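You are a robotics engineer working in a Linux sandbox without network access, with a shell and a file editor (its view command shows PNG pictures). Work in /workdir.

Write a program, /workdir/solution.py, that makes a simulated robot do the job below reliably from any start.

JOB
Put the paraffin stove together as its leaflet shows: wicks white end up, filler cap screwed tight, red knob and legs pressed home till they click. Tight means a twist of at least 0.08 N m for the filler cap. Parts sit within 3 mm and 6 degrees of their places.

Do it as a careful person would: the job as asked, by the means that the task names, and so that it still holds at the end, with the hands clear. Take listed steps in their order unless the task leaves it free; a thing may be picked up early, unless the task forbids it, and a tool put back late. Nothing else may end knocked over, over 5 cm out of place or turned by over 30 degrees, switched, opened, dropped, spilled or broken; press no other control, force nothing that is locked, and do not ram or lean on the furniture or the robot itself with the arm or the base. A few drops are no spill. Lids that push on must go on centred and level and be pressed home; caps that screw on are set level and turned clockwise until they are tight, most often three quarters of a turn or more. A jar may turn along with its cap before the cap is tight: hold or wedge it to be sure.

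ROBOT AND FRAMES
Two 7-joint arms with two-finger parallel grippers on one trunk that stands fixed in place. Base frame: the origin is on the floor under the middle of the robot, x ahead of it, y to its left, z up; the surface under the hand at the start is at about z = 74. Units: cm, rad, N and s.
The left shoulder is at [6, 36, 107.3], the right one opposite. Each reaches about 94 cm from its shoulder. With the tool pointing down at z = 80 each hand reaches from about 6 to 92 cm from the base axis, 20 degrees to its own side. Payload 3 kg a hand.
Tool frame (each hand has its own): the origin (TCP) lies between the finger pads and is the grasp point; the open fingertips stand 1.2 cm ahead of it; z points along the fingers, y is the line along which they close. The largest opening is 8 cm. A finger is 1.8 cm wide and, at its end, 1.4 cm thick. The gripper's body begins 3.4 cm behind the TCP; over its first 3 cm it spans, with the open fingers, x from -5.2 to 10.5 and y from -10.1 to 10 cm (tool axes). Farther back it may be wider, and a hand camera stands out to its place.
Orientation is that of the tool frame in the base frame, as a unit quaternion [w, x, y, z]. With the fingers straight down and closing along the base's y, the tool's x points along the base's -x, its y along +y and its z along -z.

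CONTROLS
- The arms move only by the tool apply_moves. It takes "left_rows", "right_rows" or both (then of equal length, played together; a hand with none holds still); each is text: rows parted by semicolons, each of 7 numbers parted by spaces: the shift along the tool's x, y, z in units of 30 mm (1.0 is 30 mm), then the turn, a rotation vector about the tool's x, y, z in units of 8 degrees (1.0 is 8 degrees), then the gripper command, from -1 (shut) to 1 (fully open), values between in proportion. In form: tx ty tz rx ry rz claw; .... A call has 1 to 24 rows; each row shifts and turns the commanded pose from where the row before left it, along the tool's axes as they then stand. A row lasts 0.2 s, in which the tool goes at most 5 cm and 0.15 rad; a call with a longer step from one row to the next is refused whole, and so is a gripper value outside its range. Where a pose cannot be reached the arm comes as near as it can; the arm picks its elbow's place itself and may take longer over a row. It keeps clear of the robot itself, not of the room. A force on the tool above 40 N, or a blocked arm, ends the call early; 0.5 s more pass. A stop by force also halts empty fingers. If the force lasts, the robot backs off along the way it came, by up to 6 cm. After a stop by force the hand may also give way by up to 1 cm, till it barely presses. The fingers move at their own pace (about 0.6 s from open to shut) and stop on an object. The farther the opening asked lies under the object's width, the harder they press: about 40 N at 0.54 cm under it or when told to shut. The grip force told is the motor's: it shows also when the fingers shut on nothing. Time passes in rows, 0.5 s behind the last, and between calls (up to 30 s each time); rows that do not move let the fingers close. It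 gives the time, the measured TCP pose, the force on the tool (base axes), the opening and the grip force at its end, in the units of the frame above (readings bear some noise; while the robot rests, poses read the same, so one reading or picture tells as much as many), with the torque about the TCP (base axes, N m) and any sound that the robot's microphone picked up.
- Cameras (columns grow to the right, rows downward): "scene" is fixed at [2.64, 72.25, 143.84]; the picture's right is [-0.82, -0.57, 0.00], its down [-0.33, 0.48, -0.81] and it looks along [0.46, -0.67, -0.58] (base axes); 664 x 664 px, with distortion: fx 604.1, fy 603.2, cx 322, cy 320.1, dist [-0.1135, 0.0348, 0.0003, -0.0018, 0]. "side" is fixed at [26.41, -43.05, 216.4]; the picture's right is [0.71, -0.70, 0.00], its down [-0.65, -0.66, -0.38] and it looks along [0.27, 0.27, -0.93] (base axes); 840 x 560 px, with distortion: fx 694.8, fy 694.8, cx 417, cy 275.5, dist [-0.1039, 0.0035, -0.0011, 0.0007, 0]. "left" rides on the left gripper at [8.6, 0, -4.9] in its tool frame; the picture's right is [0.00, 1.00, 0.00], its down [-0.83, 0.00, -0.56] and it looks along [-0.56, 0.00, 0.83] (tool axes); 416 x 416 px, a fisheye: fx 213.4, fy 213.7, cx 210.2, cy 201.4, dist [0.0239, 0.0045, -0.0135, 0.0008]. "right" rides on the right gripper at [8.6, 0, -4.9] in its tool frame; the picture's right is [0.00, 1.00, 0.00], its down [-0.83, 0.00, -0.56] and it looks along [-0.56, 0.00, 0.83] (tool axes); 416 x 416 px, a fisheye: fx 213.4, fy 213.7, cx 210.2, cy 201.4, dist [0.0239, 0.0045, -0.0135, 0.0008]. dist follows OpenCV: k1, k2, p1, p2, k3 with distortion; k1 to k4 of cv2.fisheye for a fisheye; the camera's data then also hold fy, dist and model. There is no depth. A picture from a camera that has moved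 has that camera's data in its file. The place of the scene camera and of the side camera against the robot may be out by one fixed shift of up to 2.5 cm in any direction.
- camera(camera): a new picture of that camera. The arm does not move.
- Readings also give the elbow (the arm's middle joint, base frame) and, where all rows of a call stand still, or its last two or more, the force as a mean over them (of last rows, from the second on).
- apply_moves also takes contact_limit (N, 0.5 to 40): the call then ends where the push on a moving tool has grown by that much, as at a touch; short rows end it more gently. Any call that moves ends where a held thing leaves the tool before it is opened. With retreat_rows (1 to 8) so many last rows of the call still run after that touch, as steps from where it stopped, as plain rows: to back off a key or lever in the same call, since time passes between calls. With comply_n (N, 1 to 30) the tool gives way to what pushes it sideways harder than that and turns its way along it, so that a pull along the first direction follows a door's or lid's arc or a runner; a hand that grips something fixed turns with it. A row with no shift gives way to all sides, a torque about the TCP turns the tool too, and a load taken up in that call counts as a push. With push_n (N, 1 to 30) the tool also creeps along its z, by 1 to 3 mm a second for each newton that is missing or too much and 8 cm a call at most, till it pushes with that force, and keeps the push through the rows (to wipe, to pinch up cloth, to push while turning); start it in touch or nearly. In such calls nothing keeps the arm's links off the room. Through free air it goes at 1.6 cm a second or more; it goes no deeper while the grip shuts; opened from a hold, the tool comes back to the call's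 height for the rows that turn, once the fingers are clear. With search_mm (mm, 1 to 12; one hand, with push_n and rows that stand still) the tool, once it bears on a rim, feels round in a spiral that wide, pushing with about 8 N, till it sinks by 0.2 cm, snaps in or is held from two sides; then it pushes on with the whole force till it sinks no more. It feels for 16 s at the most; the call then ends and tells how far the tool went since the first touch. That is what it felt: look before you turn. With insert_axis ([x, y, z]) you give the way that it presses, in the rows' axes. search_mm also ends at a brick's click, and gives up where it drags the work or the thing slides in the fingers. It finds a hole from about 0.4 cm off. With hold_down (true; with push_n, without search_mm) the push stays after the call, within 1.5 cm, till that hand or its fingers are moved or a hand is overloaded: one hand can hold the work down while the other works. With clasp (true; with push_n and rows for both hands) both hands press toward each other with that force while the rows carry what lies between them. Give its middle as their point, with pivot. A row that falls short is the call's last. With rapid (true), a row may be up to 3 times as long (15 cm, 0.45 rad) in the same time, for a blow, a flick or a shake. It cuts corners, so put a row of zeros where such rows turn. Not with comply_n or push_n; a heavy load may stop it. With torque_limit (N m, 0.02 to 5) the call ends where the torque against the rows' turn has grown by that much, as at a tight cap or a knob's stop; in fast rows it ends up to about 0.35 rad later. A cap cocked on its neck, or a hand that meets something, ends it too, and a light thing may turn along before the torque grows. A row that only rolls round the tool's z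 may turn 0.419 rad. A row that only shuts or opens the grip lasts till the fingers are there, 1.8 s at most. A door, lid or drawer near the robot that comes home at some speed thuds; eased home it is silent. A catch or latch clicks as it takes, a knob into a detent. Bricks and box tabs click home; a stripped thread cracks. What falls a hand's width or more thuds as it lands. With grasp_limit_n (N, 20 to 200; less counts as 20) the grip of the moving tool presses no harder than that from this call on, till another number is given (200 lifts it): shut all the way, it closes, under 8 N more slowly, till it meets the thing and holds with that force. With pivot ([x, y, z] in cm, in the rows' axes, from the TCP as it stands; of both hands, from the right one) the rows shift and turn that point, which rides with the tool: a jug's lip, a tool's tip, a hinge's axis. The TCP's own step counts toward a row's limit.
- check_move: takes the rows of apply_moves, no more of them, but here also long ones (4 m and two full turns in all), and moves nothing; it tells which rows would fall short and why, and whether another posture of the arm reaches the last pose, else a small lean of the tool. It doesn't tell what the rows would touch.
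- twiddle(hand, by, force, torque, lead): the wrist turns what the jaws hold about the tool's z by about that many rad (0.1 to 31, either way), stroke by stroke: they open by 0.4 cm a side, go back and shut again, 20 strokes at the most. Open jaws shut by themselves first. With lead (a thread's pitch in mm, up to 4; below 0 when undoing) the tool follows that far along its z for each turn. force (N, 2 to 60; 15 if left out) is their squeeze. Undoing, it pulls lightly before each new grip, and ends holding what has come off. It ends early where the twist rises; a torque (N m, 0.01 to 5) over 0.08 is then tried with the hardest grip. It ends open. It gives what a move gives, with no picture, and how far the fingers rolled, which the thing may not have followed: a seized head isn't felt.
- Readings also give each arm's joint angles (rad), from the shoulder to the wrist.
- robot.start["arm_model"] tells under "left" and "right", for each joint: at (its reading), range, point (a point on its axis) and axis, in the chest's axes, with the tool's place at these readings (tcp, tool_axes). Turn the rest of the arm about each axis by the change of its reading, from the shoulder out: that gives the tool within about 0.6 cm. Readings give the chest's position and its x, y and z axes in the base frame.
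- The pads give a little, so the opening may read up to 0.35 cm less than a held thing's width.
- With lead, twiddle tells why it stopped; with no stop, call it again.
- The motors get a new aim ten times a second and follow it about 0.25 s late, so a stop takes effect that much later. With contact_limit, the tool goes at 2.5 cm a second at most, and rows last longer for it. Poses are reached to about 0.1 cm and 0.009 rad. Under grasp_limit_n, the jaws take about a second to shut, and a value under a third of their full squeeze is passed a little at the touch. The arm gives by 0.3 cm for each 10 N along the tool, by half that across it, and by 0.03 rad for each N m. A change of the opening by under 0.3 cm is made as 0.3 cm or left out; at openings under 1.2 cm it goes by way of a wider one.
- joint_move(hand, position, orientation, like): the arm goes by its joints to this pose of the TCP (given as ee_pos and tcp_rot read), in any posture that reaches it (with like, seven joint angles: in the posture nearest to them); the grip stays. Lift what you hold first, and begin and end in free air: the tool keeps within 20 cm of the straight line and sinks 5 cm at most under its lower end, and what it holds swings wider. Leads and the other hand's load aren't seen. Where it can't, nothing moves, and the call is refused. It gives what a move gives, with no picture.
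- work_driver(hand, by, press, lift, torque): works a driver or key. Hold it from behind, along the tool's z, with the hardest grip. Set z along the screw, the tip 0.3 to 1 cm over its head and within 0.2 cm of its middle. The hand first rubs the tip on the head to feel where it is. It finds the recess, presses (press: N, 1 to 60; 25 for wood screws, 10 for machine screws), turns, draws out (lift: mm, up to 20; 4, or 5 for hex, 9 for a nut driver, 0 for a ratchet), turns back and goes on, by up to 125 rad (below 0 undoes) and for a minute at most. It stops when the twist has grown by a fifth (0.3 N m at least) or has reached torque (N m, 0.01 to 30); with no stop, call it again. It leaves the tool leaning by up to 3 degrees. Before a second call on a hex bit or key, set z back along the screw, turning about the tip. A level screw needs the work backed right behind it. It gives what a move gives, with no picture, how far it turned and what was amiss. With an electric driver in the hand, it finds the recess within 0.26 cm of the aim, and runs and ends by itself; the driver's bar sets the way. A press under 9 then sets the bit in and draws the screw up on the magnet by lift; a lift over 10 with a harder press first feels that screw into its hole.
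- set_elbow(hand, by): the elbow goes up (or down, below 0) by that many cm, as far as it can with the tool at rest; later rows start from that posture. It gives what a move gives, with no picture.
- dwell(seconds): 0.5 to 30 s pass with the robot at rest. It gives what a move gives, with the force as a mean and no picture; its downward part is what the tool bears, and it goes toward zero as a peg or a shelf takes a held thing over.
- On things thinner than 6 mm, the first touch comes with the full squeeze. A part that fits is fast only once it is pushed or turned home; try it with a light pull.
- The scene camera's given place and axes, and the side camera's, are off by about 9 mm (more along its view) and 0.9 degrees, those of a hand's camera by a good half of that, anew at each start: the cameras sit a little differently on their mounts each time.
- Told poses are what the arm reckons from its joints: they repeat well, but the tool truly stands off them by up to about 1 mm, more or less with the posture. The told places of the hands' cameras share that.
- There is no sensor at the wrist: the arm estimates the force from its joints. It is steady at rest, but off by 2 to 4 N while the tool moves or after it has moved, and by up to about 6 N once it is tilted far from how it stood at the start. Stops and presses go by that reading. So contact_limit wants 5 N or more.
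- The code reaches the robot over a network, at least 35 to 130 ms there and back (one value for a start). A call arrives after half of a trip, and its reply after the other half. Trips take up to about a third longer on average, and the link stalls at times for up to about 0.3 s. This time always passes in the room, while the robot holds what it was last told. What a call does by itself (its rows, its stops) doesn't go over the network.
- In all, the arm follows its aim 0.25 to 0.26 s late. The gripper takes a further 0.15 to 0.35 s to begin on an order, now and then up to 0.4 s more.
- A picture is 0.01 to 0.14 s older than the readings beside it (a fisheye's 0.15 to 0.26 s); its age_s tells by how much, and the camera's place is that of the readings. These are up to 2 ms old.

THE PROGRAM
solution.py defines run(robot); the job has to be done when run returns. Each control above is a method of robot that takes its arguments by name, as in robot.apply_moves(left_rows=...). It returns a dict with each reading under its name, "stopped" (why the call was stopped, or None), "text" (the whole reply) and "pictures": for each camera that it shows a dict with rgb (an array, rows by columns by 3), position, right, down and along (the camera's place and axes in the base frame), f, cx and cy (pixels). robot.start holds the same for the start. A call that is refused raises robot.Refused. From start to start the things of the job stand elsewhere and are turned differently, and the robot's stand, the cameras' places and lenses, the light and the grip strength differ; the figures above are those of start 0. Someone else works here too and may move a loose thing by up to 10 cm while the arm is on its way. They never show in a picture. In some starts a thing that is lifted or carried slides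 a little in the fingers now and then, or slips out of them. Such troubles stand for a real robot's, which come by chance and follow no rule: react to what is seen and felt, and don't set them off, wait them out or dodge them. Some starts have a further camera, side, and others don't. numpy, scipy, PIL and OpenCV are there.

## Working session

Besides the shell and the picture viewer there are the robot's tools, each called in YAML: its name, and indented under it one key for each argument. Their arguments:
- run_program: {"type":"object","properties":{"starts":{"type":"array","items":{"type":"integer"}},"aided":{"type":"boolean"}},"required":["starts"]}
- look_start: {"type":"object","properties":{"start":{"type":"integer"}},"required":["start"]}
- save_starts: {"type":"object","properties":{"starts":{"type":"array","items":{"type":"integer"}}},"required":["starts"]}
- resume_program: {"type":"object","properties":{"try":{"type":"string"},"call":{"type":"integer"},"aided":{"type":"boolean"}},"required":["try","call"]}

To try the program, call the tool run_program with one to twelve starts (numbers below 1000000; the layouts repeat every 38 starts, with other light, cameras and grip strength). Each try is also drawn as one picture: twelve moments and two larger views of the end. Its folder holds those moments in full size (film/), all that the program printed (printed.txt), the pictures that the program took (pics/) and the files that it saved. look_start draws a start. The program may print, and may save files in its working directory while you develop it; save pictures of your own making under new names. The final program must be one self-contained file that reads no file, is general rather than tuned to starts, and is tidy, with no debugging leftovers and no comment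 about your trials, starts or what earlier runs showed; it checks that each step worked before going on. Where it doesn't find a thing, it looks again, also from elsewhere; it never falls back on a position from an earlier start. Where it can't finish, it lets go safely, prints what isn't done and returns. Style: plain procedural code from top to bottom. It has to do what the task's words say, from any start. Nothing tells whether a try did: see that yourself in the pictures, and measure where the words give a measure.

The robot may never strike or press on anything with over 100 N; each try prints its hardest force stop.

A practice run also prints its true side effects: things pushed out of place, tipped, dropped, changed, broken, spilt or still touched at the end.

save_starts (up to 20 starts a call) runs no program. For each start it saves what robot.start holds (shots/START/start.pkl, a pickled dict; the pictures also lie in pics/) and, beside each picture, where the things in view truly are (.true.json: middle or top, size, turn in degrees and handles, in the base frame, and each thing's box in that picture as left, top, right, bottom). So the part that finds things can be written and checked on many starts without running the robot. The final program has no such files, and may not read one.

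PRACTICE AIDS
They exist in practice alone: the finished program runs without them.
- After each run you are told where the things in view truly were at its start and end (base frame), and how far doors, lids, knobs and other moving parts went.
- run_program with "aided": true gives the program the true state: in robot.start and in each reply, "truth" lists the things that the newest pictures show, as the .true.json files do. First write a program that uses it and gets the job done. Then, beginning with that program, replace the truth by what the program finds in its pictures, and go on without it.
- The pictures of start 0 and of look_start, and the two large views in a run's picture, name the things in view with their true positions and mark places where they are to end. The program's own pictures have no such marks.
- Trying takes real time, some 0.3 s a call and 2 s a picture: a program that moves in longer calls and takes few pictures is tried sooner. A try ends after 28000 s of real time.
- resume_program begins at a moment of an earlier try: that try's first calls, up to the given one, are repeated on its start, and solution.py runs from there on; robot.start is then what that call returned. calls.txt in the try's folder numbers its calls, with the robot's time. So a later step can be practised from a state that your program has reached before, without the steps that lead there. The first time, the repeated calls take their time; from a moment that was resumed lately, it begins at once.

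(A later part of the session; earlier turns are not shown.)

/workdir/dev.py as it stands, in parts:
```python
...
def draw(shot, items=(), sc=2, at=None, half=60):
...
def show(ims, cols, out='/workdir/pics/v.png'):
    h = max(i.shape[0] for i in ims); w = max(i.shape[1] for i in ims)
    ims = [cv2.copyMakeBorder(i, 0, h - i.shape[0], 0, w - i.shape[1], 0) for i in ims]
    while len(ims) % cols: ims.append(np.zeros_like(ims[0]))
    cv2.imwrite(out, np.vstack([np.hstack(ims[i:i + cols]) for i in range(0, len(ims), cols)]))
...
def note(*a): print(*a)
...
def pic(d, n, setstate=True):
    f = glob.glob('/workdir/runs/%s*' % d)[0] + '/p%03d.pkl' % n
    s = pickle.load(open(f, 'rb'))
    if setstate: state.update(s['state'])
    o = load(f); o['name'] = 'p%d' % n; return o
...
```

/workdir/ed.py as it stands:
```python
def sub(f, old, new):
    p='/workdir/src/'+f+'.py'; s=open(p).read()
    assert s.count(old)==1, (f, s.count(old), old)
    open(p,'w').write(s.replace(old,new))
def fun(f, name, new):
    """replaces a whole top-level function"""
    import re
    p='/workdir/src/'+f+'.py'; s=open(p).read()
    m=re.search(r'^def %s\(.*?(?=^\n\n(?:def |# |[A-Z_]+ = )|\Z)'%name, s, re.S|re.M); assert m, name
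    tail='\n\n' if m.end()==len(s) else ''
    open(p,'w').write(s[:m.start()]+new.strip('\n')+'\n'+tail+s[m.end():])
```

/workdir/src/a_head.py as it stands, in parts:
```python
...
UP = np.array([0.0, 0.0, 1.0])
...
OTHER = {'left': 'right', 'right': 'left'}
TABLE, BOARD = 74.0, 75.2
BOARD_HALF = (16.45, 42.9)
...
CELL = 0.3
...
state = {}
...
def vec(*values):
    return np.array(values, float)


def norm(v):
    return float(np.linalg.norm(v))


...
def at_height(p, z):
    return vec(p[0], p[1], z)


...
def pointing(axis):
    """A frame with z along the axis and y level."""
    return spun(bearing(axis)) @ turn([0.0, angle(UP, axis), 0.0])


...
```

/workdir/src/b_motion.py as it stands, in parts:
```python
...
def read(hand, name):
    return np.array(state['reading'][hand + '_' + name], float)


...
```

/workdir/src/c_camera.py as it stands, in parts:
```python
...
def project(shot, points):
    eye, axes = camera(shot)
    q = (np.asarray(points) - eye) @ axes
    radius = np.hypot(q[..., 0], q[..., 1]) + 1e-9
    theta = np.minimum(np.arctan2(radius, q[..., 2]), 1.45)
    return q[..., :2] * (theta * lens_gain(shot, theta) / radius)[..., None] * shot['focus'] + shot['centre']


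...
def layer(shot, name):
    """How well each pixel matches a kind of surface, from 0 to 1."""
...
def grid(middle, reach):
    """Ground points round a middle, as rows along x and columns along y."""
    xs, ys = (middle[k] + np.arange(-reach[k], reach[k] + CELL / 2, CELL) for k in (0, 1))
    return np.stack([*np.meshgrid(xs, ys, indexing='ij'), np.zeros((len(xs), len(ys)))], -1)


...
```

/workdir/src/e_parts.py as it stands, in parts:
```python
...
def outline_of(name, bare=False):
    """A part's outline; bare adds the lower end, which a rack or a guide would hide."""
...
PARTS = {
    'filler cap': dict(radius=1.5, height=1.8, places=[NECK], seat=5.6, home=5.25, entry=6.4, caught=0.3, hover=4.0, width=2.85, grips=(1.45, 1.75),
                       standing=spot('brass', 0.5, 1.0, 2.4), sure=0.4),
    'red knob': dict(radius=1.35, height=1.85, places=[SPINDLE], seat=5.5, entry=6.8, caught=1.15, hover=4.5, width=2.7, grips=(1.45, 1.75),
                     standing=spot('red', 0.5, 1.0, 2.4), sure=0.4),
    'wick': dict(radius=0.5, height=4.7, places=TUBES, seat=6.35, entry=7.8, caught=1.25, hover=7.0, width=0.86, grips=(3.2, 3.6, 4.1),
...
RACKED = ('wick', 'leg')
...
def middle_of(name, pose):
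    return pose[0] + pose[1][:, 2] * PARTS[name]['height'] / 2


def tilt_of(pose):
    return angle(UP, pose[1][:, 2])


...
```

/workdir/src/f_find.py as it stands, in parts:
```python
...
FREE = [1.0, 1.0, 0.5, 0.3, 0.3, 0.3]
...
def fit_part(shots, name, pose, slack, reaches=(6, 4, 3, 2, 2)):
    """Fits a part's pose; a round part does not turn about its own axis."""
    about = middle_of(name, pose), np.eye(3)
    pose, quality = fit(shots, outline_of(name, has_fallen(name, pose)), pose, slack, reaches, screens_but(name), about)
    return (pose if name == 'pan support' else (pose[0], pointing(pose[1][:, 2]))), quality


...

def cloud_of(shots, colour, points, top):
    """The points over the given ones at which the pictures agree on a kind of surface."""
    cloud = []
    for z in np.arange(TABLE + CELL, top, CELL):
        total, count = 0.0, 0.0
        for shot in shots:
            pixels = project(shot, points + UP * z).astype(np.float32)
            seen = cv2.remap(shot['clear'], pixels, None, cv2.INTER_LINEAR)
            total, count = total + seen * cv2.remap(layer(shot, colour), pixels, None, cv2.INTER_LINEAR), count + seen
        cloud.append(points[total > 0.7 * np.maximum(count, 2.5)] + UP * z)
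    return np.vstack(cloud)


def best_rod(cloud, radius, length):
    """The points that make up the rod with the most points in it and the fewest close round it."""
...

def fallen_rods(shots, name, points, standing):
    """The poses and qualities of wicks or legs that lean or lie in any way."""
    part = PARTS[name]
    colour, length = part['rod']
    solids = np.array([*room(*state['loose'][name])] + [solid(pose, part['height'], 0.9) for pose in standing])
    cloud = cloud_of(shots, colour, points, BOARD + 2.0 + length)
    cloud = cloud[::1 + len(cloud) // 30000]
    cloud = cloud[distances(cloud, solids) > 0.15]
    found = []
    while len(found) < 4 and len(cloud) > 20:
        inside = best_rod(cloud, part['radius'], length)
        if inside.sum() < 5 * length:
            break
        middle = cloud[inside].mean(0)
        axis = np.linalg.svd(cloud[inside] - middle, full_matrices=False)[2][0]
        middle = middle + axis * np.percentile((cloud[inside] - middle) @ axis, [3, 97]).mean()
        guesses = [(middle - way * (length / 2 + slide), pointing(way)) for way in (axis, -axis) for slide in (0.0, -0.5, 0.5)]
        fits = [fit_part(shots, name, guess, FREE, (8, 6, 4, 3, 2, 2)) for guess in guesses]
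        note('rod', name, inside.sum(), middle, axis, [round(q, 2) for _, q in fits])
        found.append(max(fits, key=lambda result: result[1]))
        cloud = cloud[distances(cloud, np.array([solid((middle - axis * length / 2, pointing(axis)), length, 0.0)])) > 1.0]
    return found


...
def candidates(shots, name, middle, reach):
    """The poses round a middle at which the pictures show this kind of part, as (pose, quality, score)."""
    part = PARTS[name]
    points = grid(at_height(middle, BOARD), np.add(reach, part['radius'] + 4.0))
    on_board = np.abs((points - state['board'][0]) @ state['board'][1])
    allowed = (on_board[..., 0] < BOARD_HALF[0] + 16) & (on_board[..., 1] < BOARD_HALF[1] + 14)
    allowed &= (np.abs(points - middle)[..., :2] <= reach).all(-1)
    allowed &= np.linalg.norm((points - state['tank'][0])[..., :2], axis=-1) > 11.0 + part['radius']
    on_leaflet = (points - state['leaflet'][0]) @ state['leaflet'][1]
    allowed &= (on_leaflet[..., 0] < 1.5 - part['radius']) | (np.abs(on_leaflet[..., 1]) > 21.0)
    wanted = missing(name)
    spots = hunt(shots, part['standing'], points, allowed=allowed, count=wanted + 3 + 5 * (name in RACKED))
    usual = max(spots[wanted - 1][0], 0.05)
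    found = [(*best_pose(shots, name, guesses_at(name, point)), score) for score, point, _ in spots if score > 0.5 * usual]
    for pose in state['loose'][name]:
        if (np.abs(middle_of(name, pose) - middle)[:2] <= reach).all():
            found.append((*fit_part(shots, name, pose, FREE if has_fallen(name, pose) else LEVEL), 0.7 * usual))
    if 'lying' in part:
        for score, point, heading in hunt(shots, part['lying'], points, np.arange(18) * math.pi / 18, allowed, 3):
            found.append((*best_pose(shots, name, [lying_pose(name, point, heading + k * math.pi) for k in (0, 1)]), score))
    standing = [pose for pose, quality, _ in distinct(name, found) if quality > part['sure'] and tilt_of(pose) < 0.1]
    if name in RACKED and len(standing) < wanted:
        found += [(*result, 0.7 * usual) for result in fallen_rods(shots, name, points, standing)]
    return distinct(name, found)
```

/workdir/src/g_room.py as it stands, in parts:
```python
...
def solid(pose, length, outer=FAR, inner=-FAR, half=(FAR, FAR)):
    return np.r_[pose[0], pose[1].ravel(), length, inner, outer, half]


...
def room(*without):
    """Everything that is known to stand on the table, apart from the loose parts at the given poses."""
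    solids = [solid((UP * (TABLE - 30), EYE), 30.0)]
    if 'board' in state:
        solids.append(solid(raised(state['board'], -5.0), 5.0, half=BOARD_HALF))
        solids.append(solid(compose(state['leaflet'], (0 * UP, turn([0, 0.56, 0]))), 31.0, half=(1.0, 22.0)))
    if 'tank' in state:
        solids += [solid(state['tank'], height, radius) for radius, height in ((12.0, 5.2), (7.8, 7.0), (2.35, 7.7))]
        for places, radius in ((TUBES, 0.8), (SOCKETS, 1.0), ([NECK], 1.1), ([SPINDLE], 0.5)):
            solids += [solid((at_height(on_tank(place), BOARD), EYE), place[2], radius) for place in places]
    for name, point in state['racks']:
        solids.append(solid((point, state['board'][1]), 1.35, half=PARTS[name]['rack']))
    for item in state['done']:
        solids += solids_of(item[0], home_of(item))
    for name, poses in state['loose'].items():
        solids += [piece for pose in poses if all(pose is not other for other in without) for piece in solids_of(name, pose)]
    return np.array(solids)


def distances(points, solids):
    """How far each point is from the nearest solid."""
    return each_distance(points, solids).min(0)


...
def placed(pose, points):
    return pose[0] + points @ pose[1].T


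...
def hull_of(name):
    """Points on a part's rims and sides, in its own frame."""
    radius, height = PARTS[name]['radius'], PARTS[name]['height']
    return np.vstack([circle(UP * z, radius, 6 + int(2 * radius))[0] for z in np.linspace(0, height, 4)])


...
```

```bash
cd /workdir; grep -h " top " runs/029*/log.txt | sed 's/array//g; s/  */ /g'; for s in 3 22; do awk 'f; /checkpoint 0/{f=1}' runs/029_start$s/log.txt | grep -E "stock wick|TROUBLE|PLAN|rod wick" | sed 's/array//g; s/  */ /g' | cut -c1-170 | sed -n '1,32p'; echo; done
```

```text
 123 p23 top red knob [([0.11, 0.62]), ([0.09, 0.65]), ([0.01, 0.63])]
 511 p48 top filler cap [([0.09, 0.63]), ([0.06, 0.63]), ([0.03, 0.63])]
 536 p51 top red knob [([0.58, 0.64]), ([0.96, 0.64]), ([0.58, 0.64])]
 345 p38 top filler cap [([0.1 , 0.73]), ([0.07, 0.66]), ([0.02, 0.72])]
 369 p41 top red knob [([0.05, 0.61]), ([0.02, 0.7 ]), ([0.02, 0.69])]
 374 p41 PLAN ('wick', 0) right cost 0.70 src [ 54.1 -22.68 75.2 ] tilt 0.00 grip [0. 0. 3.2] lean 0.00 yaws 1.05 1.30 stretch 41.9 56.7
 416 p46 PLAN ('wick', 1) right cost 0.66 src [ 59.41 -26.29 75.2 ] tilt 0.00 grip [0. 0. 3.2] lean 0.00 yaws 1.62 1.30 stretch 46.2 59.6
 459 p51 PLAN ('wick', 2) right cost 0.72 src [ 54.44 -26.67 75.2 ] tilt 0.00 grip [0. 0. 3.2] lean 0.00 yaws 0.88 1.30 stretch 41.4 60.9
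 503 p56 PLAN ('wick', 3) right cost 0.71 src [ 59.71 -30.25 75.2 ] tilt 0.00 grip [0. 0. 3.2] lean 0.00 yaws -0.03 1.65 stretch 46.0 60.1
 548 p61 PLAN ('wick', 4) right cost 1.56 src [ 54.75 -30.64 75.2 ] tilt 0.00 grip [0. 0. 3.6] lean 0.15 yaws 0.56 0.78 stretch 43.7 60.7
 617 p69 rod wick 100 [ 61.09 -18.21 76.79] [-0.88 -0.04 0.48] [0.46, 0.4, 0.45, 0.65, 0.64, 0.63]
 617 p69 stock wick [59.81, -18.21, 75.2] t0.00 q0.15 s0.79; [53.0, -10.81, 75.2] t0.00 q0.20 s0.54;
 617 p69 TROUBLE (('wick', 5),) there is no way to take the wick 
 664 p79 rod wick 53 [ 60.99 -18.18 76.72] [-0.89 -0.03 0.45] [0.45, 0.43, 0.45, 0.67, 0.67, 0.67]
 664 p79 stock wick [59.81, -18.34, 75.2] t0.00 q0.28 s0.57; [49.92, 22.64, 75.2] t0.00 q0.15 s0.70;
 705 p82 rod wick 108 [ 51.65 -10.75 75.88] [ 0.91 0.41 -0.05] [0.69, 0.68, 0.69, 0.5, 0.5, 0.5]
 705 p82 rod wick 104 [ 61.07 -18.18 76.79] [-0.86 -0.06 0.5 ] [0.5, 0.49, 0.47, 0.68, 0.66, 0.69]
 705 p82 stock wick [59.37, -18.31, 77.54] t2.03 q0.69 s0.28; [57.19, -22.37, 75.2] t0.00 q0.17 s1.00;
 730 p85 rod wick 98 [ 51.47 -10.66 75.88] [0.96 0.3 0.02] [0.65, 0.64, 0.43, 0.52, 0.5, 0.52]
 730 p85 rod wick 73 [ 61.18 -18.1 76.79] [-0.81 0.02 0.59] [0.44, 0.41, 0.46, 0.67, 0.67, 0.67]
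 730 p85 stock wick [49.74, -11.21, 75.54] t1.54 q0.65 s0.30; [59.9, -18.22, 75.2] t0.00 q0.22 s0.89;
 730 p85 TROUBLE (('wick', 5),) there is no way to take the wick 
 778 p95 rod wick 49 [ 60.83 -18.15 76.8 ] [-0.88 -0.08 0.47] [0.47, 0.47, 0.47, 0.74, 0.77, 0.77]
 778 p95 stock wick [49.71, -11.24, 75.62] t1.56 q0.69 s0.39; [59.82, -18.29, 75.2] t0.00 q0.25 s0.66;
 817 p98 rod wick 111 [ 61.08 -18.19 76.81] [-0.86 -0.07 0.5 ] [0.43, 0.43, 0.35, 0.61, 0.61, 0.63]
 817 p98 rod wick 105 [ 51.7 -10.79 75.93] [0.93 0.37 0.02] [0.59, 0.6, 0.63, 0.51, 0.5, 0.52]
 817 p98 stock wick [59.38, -18.33, 77.59] t2.04 q0.63 s0.29; [57.18, -22.32, 75.2] t0.00 q0.16 s1.07;
 842 p101 rod wick 97 [ 51.48 -10.65 75.86] [0.95 0.3 0.01] [0.65, 0.65, 0.43, 0.53, 0.53, 0.53]
 842 p101 rod wick 75 [ 61.16 -18.05 76.91] [-0.73 0.06 0.68] [0.44, 0.42, 0.34, 0.66, 0.66, 0.67]
 842 p101 stock wick [59.41, -18.28, 77.63] t2.06 q0.67 s0.30; [49.77, -11.2, 75.64] t1.61 q0.65 s0.30;
 842 p101 TROUBLE (('wick', 5),) there is no way to take the wick 
 890 p111 rod wick 30 [ 60.77 -18.18 76.84] [-0.87 -0.11 0.48] [0.42, 0.43, 0.43, 0.65, 0.65, 0.57]
 890 p111 stock wick [59.33, -18.36, 77.79] t2.05 q0.65 s0.40; [59.85, -18.25, 75.2] t0.00 q0.35 s0.63;
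 932 p114 rod wick 101 [ 51.53 -10.61 75.86] [ 0.95 0.31 -0. ] [0.72, 0.73, 0.72, 0.54, 0.54, 0.53]
 932 p114 rod wick 79 [ 61.19 -18.21 76.69] [-0.85 -0.01 0.53] [0.46, 0.44, 0.46, 0.66, 0.66, 0.66]
 932 p114 stock wick [49.74, -11.2, 75.58] t1.56 q0.73 s0.31; [59.38, -18.26, 77.61] t2.05 q0.66 s0.31;
 932 p114 TROUBLE (('wick', 5),) there is no way to take the wick 

 536 p51 PLAN ('wick', 0) left cost 0.68 src [41.34 -5.09 75.2 ] tilt 0.00 grip [0. 0. 3.2] lean 0.00 yaws -0.86 -1.14 stretch 46.1 48.1
 577 p56 PLAN ('wick', 1) left cost 0.64 src [41.02 -9.04 75.2 ] tilt 0.00 grip [0. 0. 3.2] lean 0.00 yaws -1.70 -1.14 stretch 48.9 50.8
 618 p61 PLAN ('wick', 2) left cost 0.72 src [ 45.74 -13.35 75.2 ] tilt 0.00 grip [0. 0. 3.2] lean 0.00 yaws -1.80 -0.79 stretch 55.2 53.7
 658 p66 PLAN ('wick', 3) left cost 0.69 src [ 40.76 -13.05 75.2 ] tilt 0.00 grip [0. 0. 3.2] lean 0.00 yaws -1.71 -1.66 stretch 52.0 55.1
 698 p71 PLAN ('wick', 4) left cost 0.72 src [ 45.46 -17.38 75.2 ] tilt 0.00 grip [0. 0. 3.2] lean 0.00 yaws -1.69 -1.14 stretch 58.2 54.3
 740 p76 PLAN ('wick', 5) left cost 0.70 src [ 40.48 -17.06 75.2 ] tilt 0.00 grip [0. 0. 3.2] lean 0.00 yaws -1.86 -1.14 stretch 55.1 51.8
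 810 p84 rod wick 83 [46.78 -7. 77.09] [ 0.31 -0.95 0.09] [0.66, 0.66, 0.66, 0.48, 0.47, 0.47]
 810 p84 rod wick 79 [ 45.49 -12.02 77.22] [-0.59 -0.8 0.04] [0.76, 0.76, 0.76, 0.49, 0.38, 0.49]
 810 p84 rod wick 27 [39.54 7.31 76.47] [ 0.42 -0.55 0.72] [0.37, 0.37, 0.35, 0.47, 0.5, 0.4]
 810 p84 stock wick [46.25, -5.34, 76.83] t1.55 q0.67 s0.41; [39.51, 6.26, 77.66] t2.35 q0.50 s0.41;
 810 p84 TROUBLE (('wick', 6),) there is no way to take the wick 
 865 p94 rod wick 40 [ 45.74 -11.92 77.23] [ 0.53 0.85 -0.02] [0.5, 0.5, 0.47, 0.81, 0.81, 0.81]
 865 p94 rod wick 35 [46.83 -6.87 77.06] [ 0.4 -0.9 0.17] [0.77, 0.77, 0.77, 0.57, 0.56, 0.58]
 865 p94 stock wick [46.15, -5.39, 76.8] t1.55 q0.77 s0.46; [46.34, -5.99, 75.2] t0.00 q0.22 s0.65;
 906 p97 rod wick 87 [46.79 -7.05 77.11] [ 0.3 -0.95 0.08] [0.63, 0.62, 0.64, 0.49, 0.47, 0.47]
 906 p97 rod wick 79 [ 45.5 -12. 77.24] [-0.62 -0.79 0.06] [0.76, 0.76, 0.37, 0.56, 0.36, 0.57]
 906 p97 rod wick 26 [39.21 7.76 76.92] [ 0.41 -0.71 -0.57] [0.32, 0.34, 0.25, 0.44, 0.39, 0.3]
 906 p97 stock wick [46.25, -5.32, 76.84] t1.56 q0.64 s0.42; [39.33, 7.49, 75.51] t0.77 q0.44 s0.42;
 906 p97 TROUBLE (('wick', 6),) there is no way to take the wick 
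 962 p107 rod wick 63 [46.93 -6.91 77.29] [ 0.41 -0.88 0.22] [0.78, 0.79, 0.79, 0.58, 0.58, 0.58]
 962 p107 rod wick 61 [38.66 9.47 75.95] [ 0.53 -0.35 0.77] [0.33, 0.35, 0.34, 0.27, 0.31, 0.27]
 962 p107 rod wick 32 [ 45.82 -11.95 77.21] [ 0.46 0.89 -0.03] [0.54, 0.52, 0.52, 0.78, 0.78, 0.44]
 962 p107 stock wick [46.57, -10.69, 76.91] t1.57 q0.78 s0.41; [46.47, -6.12, 75.2] t0.00 q0.23 s0.66;
1003 p110 rod wick 84 [46.79 -7.02 77.09] [ 0.3 -0.95 0.07] [0.7, 0.7, 0.7, 0.52, 0.48, 0.48]
1003 p110 rod wick 74 [ 45.53 -11.94 77.22] [-0.6 -0.8 0.06] [0.75, 0.75, 0.29, 0.48, 0.4, 0.48]
1003 p110 rod wick 29 [39.24 7.77 76.92] [ 0.46 -0.7 -0.55] [0.25, 0.32, 0.23, 0.39, 0.38, 0.28]
1003 p110 stock wick [46.27, -5.33, 76.8] t1.54 q0.70 s0.41; [39.47, 7.58, 75.48] t0.81 q0.39 s0.41;
1003 p110 TROUBLE (('wick', 6),) there is no way to take the wick 
1058 p120 rod wick 45 [37.9 10.07 74.63] [-0.06 0.99 -0.15] [0.28, 0.29, 0.29, 0.32, 0.33, 0.32]
1058 p120 rod wick 42 [46.83 -6.85 77.13] [ 0.42 -0.9 0.14] [0.77, 0.78, 0.78, 0.57, 0.56, 0.57]
1058 p120 rod wick 42 [ 45.81 -11.68 77.21] [0.57 0.82 0.06] [0.53, 0.53, 0.46, 0.82, 0.82, 0.46]
1058 p120 rod wick 27 [39.36 9.33 76.77] [ 0.25 -0.84 0.48] [0.24, 0.25, 0.26, 0.32, 0.32, 0.32]
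```

```bash
cd /workdir && cat > /tmp/a.py <<'EOF'
exec(open('/workdir/dev.py').read())
ims=[]
for r,ns,at in (('029_start3',(80,81,82),vec(58,-18,76)),('029_start22',(95,96,97),vec(46,-8,77))):
    pic(r,ns[-1]+1)
    for n in ns:
        s=pic(r,n,False); ims.append(draw(s,[(outline_of('wick',True),p) for p in state['loose']['wick']],sc=2,at=at,half=100))
    print([(t['centre'],t['tilt']) for t in s['truth'] if 'wick' in t['name'] and t['centre'][2]<80], [(middle_of('wick',p).round(2),round(math.degrees(tilt_of(p)))) for p in state['loose']['wick']])
show(ims,3)
EOF
python3 /tmp/a.py
```

```text
[([52.1, -10.4, 75.7], 90), ([61.6, -18.2, 76.6], 117), ([58.1, -22.2, 78.0], 35)] [(array([ 51.92, -10.42,  75.59]), 87), (array([ 61.47, -18.16,  76.5 ]), 116)]
[([46.9, -7.7, 76.9], 90), ([45.0, -12.6, 76.9], 90)] [(array([ 45.11, -12.46,  76.87]), 90), (array([47.  , -7.55, 76.87]), 89)]
```

View /workdir/pics/v.png

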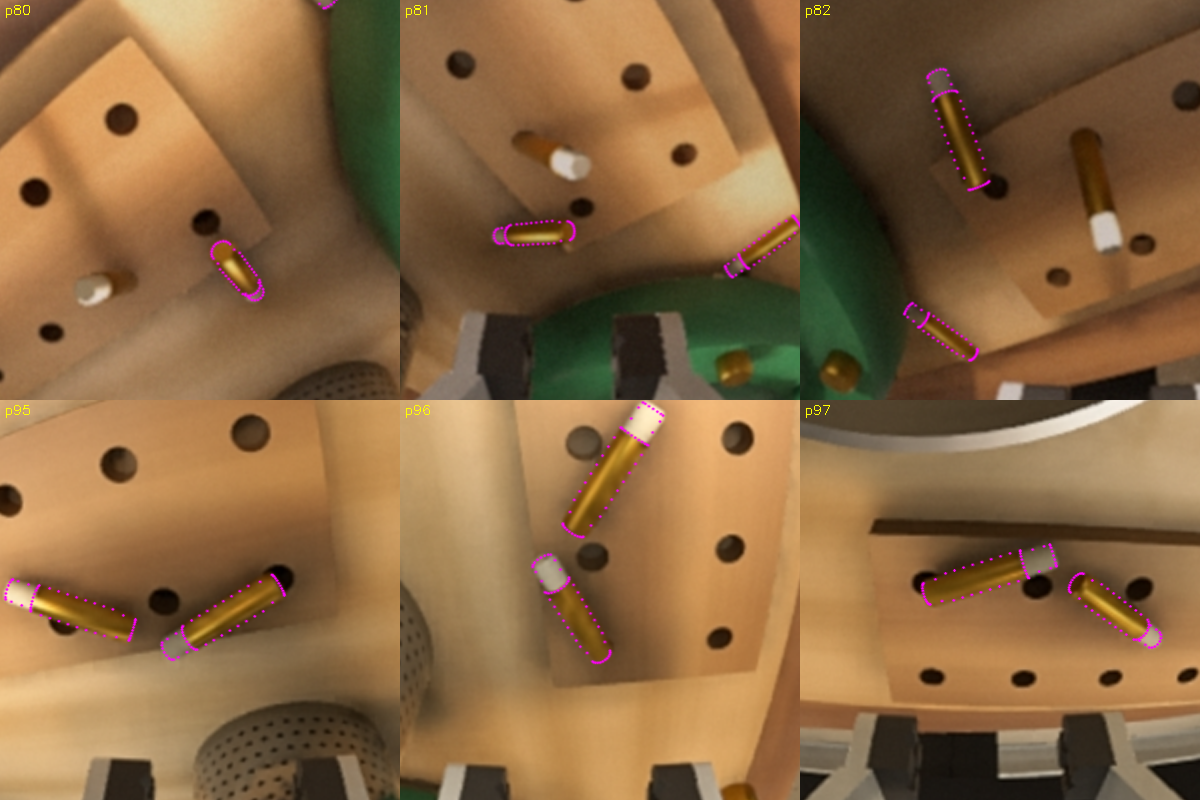

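```bash
cd /workdir && python3 - <<'EOF'
exec(open('/workdir/ed.py').read())
sub('g_room', "solid((point, state['board'][1]), 1.35, half", "solid((point, state['board'][1]), RACK - BOARD, half")
sub('a_head', "TABLE, BOARD = 74.0, 75.2", "TABLE, BOARD, RACK = 74.0, 75.2, 76.4")
fun('f_find','cloud_of','''
def agreement(shots, colour, points):
    """The share of the pictures that show a kind of surface at the points; one or two alone count for less."""
    total, count = 0.0, 0.0
    for shot in shots:
        pixels = project(shot, points).astype(np.float32)
        seen = cv2.remap(shot['clear'], pixels, None, cv2.INTER_LINEAR)
        total, count = total + seen * cv2.remap(layer(shot, colour), pixels, None, cv2.INTER_LINEAR), count + seen
    return total / np.maximum(count, 2.2 + 0.1 * len(shots))


def leaning_in(shots, name, hole):
    """First guesses for a wick or leg that leans in a hole of its rack."""
    slopes = grid((0, 0), (7.2, 7.2)) / 8.0 + UP
    ways, mouth = slopes / np.linalg.norm(slopes, axis=-1, keepdims=True), at_height(hole, RACK + 0.1)
    scores = sum(agreement(shots, colour, mouth + ways * (z - 1.0)) for colour, z, weight, _ in PARTS[name]['standing'] if weight > 0)
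    way = ways.reshape(-1, 3)[np.argmax(cv2.blur(scores, (3, 3)))]
    return [(mouth - way * depth, pointing(way)) for depth in (0.2, 0.7, 1.2)] * bool(scores.max() > 0.7)
''')
fun('f_find','fallen_rods','''
def rods_in(cloud, radius, length):
    """Lists of first guesses for the rods that a cloud of points holds."""
    found = []
    while len(found) < 5 and len(cloud) > 20:
        rod = cloud[best_rod(cloud, radius, length)]
        if len(rod) < 5 * length:
            break
        axis = np.linalg.svd(rod - rod.mean(0), full_matrices=False)[2][0]
        middle = rod.mean(0) + axis * np.percentile((rod - rod.mean(0)) @ axis, [3, 97]).mean()
        found.append([(middle - way * (length / 2 + slide), pointing(way)) for way in (axis, -axis) for slide in (0, -0.5, 0.5)])
        cloud = cloud[distances(cloud, np.array([solid(found[-1][0], length, 0.0)])) > 1.0]
    return found


def fallen_rods(shots, name, points, allowed, standing):
    """The poses and qualities of wicks or legs that lean or lie in any way."""
    part = PARTS[name]
    colour, length = part['rod']
    solids = np.array([*room(*state['loose'][name])] + [solid(pose, part['height'], 0.9) for pose in standing])
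    cloud = np.vstack([points[allowed & (agreement(shots, colour, points + UP * z) > 0.7)] + UP * z
                       for z in np.arange(TABLE + CELL, RACK + 1.5 + length / 2, CELL)])
    cloud = cloud[::1 + len(cloud) // 30000]
    groups = rods_in(cloud[distances(cloud, solids) > 0.15], part['radius'], length)
    groups += [leaning_in(shots, name, hole) for kind, hole in state['racks']
               if kind == name and all(norm(hole - pose[0]) > 1.0 for pose in standing)]
    found = []
    for guesses in filter(None, groups):
        fits = [fit_part(shots, name, guess, FREE, (8, 6, 4, 3, 2, 2)) for guess in guesses]
        pose, quality = max(fits, key=lambda result: result[1])
        note('rod', name, middle_of(name, pose), round(math.degrees(tilt_of(pose))), [round(q, 2) for _, q in fits])
        if TABLE - 0.4 < placed(pose, hull_of(name))[:, 2].min() < RACK + 0.6:
            found.append((pose, quality - 0.12))
    return found
''')
sub('f_find', "fallen_rods(shots, name, points, standing)]", "fallen_rods(shots, name, points, allowed, standing)]")
EOF
cat > /tmp/a.py <<'EOF'
exec(open('/workdir/dev.py').read())
for r,ns,at,reach in (('029_start3',(80,81,82),vec(58,-18,76),(12,12)),('029_start3',range(70,80),None,None),('029_start22',range(85,95),None,None)):
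    s=pic(r,ns[-1]); shots=[pic(r,n,False) for n in ns]
    if at is None: at,reach=state['board'][0],np.add(BOARD_HALF,17.)
    T={tuple(t['centre']):(t['name'],t['tilt']) for s in shots for t in s['truth'] if ('wick' in t['name'] or 'leg' in t['name']) and t['centre'][2]<83}; print(T)
    for name in RACKED:
        if name=='leg' and len(shots)<5: continue
        t0=time.time(); f=candidates(shots,name,at,reach); print('=>',[(middle_of(name,p).round(1).tolist(),round(math.degrees(tilt_of(p))),round(q,2)) for p,q,_ in f if q>.3],round(time.time()-t0))
EOF
python3 /tmp/a.py
```

```text
{(52.1, -10.4, 75.7): ('wick', 90), (61.6, -18.2, 76.6): ('wick', 117), (58.1, -22.2, 78.0): ('wick', 35), (63.2, 26.7, 75.8): ('stove leg', 90), (50.8, 26.8, 81.5): ('stove leg', 0)}
rod wick [ 51.917 -10.417  75.576] 87 [0.69, 0.7, 0.68, 0.49, 0.5, 0.5]
rod wick [ 61.47  -18.156  76.5  ] 116 [0.46, 0.47, 0.46, 0.67, 0.66, 0.67]
rod wick [ 59.937 -18.253  77.887] 38 [0.36, 0.37, 0.25]
rod wick [ 58.02  -22.262  77.925] 34 [0.65, 0.64, 0.66]
rod wick [ 57.182 -22.034  77.549] 10 [0.15, 0.44, 0.45]
=> [([61.5, -18.2, 76.5], 116, 0.69), ([51.9, -10.4, 75.6], 87, 0.58)] 1
{(52.1, -10.4, 75.7): ('wick', 90), (61.6, -18.2, 76.6): ('wick', 117), (58.1, -22.2, 78.0): ('wick', 35), (63.2, 26.7, 75.8): ('stove leg', 90), (50.8, 26.8, 81.5): ('stove leg', 0)}
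rod wick [ 61.418 -18.233  76.711] 117 [0.45, 0.43, 0.45, 0.67, 0.67, 0.67]
rod wick [ 60.368 -18.127  77.411] 58 [0.38, 0.38, 0.36]
rod wick [ 57.998 -22.303  77.997] 33 [0.76, 0.76, 0.76]
=> [([57.0, -22.4, 77.5], 0, 0.43), ([61.4, -18.2, 76.7], 117, 0.68)] 4
rod leg [63.22  26.593 75.794] 90 [0.86, 0.86, 0.86, 0.64, 0.73, 0.64]
rod leg [81.899 39.374 76.662] 77 [0.37, 0.37, 0.35, 0.34, 0.37, 0.36]
rod leg [84.26  38.555 75.693] 95 [0.41, 0.4, 0.39, 0.41, 0.4, 0.41]
rod leg [ 84.339 -33.565  75.743] 125 [0.33, 0.4, 0.37, 0.39, 0.45, 0.44]
rod leg [ 87.102 -30.067  75.763] 75 [0.35, 0.37, 0.38, 0.31, 0.29, 0.3]
rod leg [50.218 36.193 81.294] 43 [0.36, 0.34, 0.34]
=> [([50.1, 37.7, 81.5], 0, 0.66), ([50.9, 26.8, 81.5], 0, 0.65), ([63.2, 26.6, 75.8], 90, 0.86)] 7
{(46.9, -7.7, 76.9): ('wick', 90), (45.0, -12.6, 76.9): ('wick', 90), (58.2, 39.8, 75.8): ('stove leg', 90), (45.1, 39.8, 81.5): ('stove leg', 5)}
rod wick [ 45.049 -12.498  76.896] 89 [0.48, 0.49, 0.47, 0.81, 0.81, 0.48]
rod wick [46.902 -7.615 76.853] 89 [0.77, 0.77, 0.77, 0.58, 0.57, 0.56]
rod wick [ 44.627 -13.476  77.948] 34 [0.44, 0.45, 0.46]
=> [([45.0, -12.5, 76.9], 89, 0.81), ([46.9, -7.6, 76.9], 89, 0.77), ([44.6, -13.5, 77.9], 34, 0.34)] 4
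rod leg [58.1   39.78  75.767] 90 [0.83, 0.83, 0.83, 0.68, 0.73, 0.68]
rod leg [76.797 50.961 77.086] 104 [0.34, 0.34, 0.37, 0.3, 0.31, 0.28]
rod leg [58.527 43.792 76.718] 87 [0.3, 0.35, 0.37, 0.35, 0.37, 0.38]
rod leg [77.916 51.298 75.589] 97 [0.38, 0.36, 0.37, 0.39, 0.37, 0.38]
rod leg [65.457 53.661 79.098] 41 [0.38, 0.39, 0.39, 0.38, 0.39, 0.38]
rod leg [45.619 48.838 82.158] 32 [0.38, 0.37, 0.25]
=> [([45.7, 51.1, 81.5], 0, 0.9), ([45.1, 39.5, 81.5], 0, 0.48), ([58.1, 39.8, 75.8], 90, 0.82)] 6
```

```bash
cd /workdir; ls; wc -l src/*; cat build.sh
```

```text
__pycache__
ba0.py
build.sh
dev.py
dims.py
ed.py
ev.py
geo0.pkl
geo0.py
hh.py
hs.py
jj.py
knobs.py
lg.sh
mont.py
pics
pl.py
rs.sh
runs
shots
sm.py
solution.py
src
st.py
start0
t1.py
t2.py
t3.py
t4.py
tab.py
tab2.py
tab3.py
vis0.py
   126 src/a_head.py
   139 src/b_motion.py
    39 src/base0.py
   289 src/c_camera.py
   102 src/d_tank.py
    46 src/dbg.py
    25 src/e1.py
     8 src/e10.py
    27 src/e11.py
     6 src/e12.py
    29 src/e2.py
    30 src/e3.py
    17 src/e4.py
    25 src/e5.py
    39 src/e6.py
    19 src/e7.py
    13 src/e8.py
    24 src/e9.py
   130 src/e_parts.py
   207 src/f_find.py
   157 src/g_room.py
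   190 src/h_plan.py
   135 src/i_look.py
   410 src/j_work.py
  2232 total
#!/bin/bash
# build.sh [extra files in src]  -> solution.py
cd /workdir; cat src/[a-z]_*.py > solution.py; for f in "$@"; do cat src/$f.py >> solution.py; done; python3 -m py_compile solution.py
```

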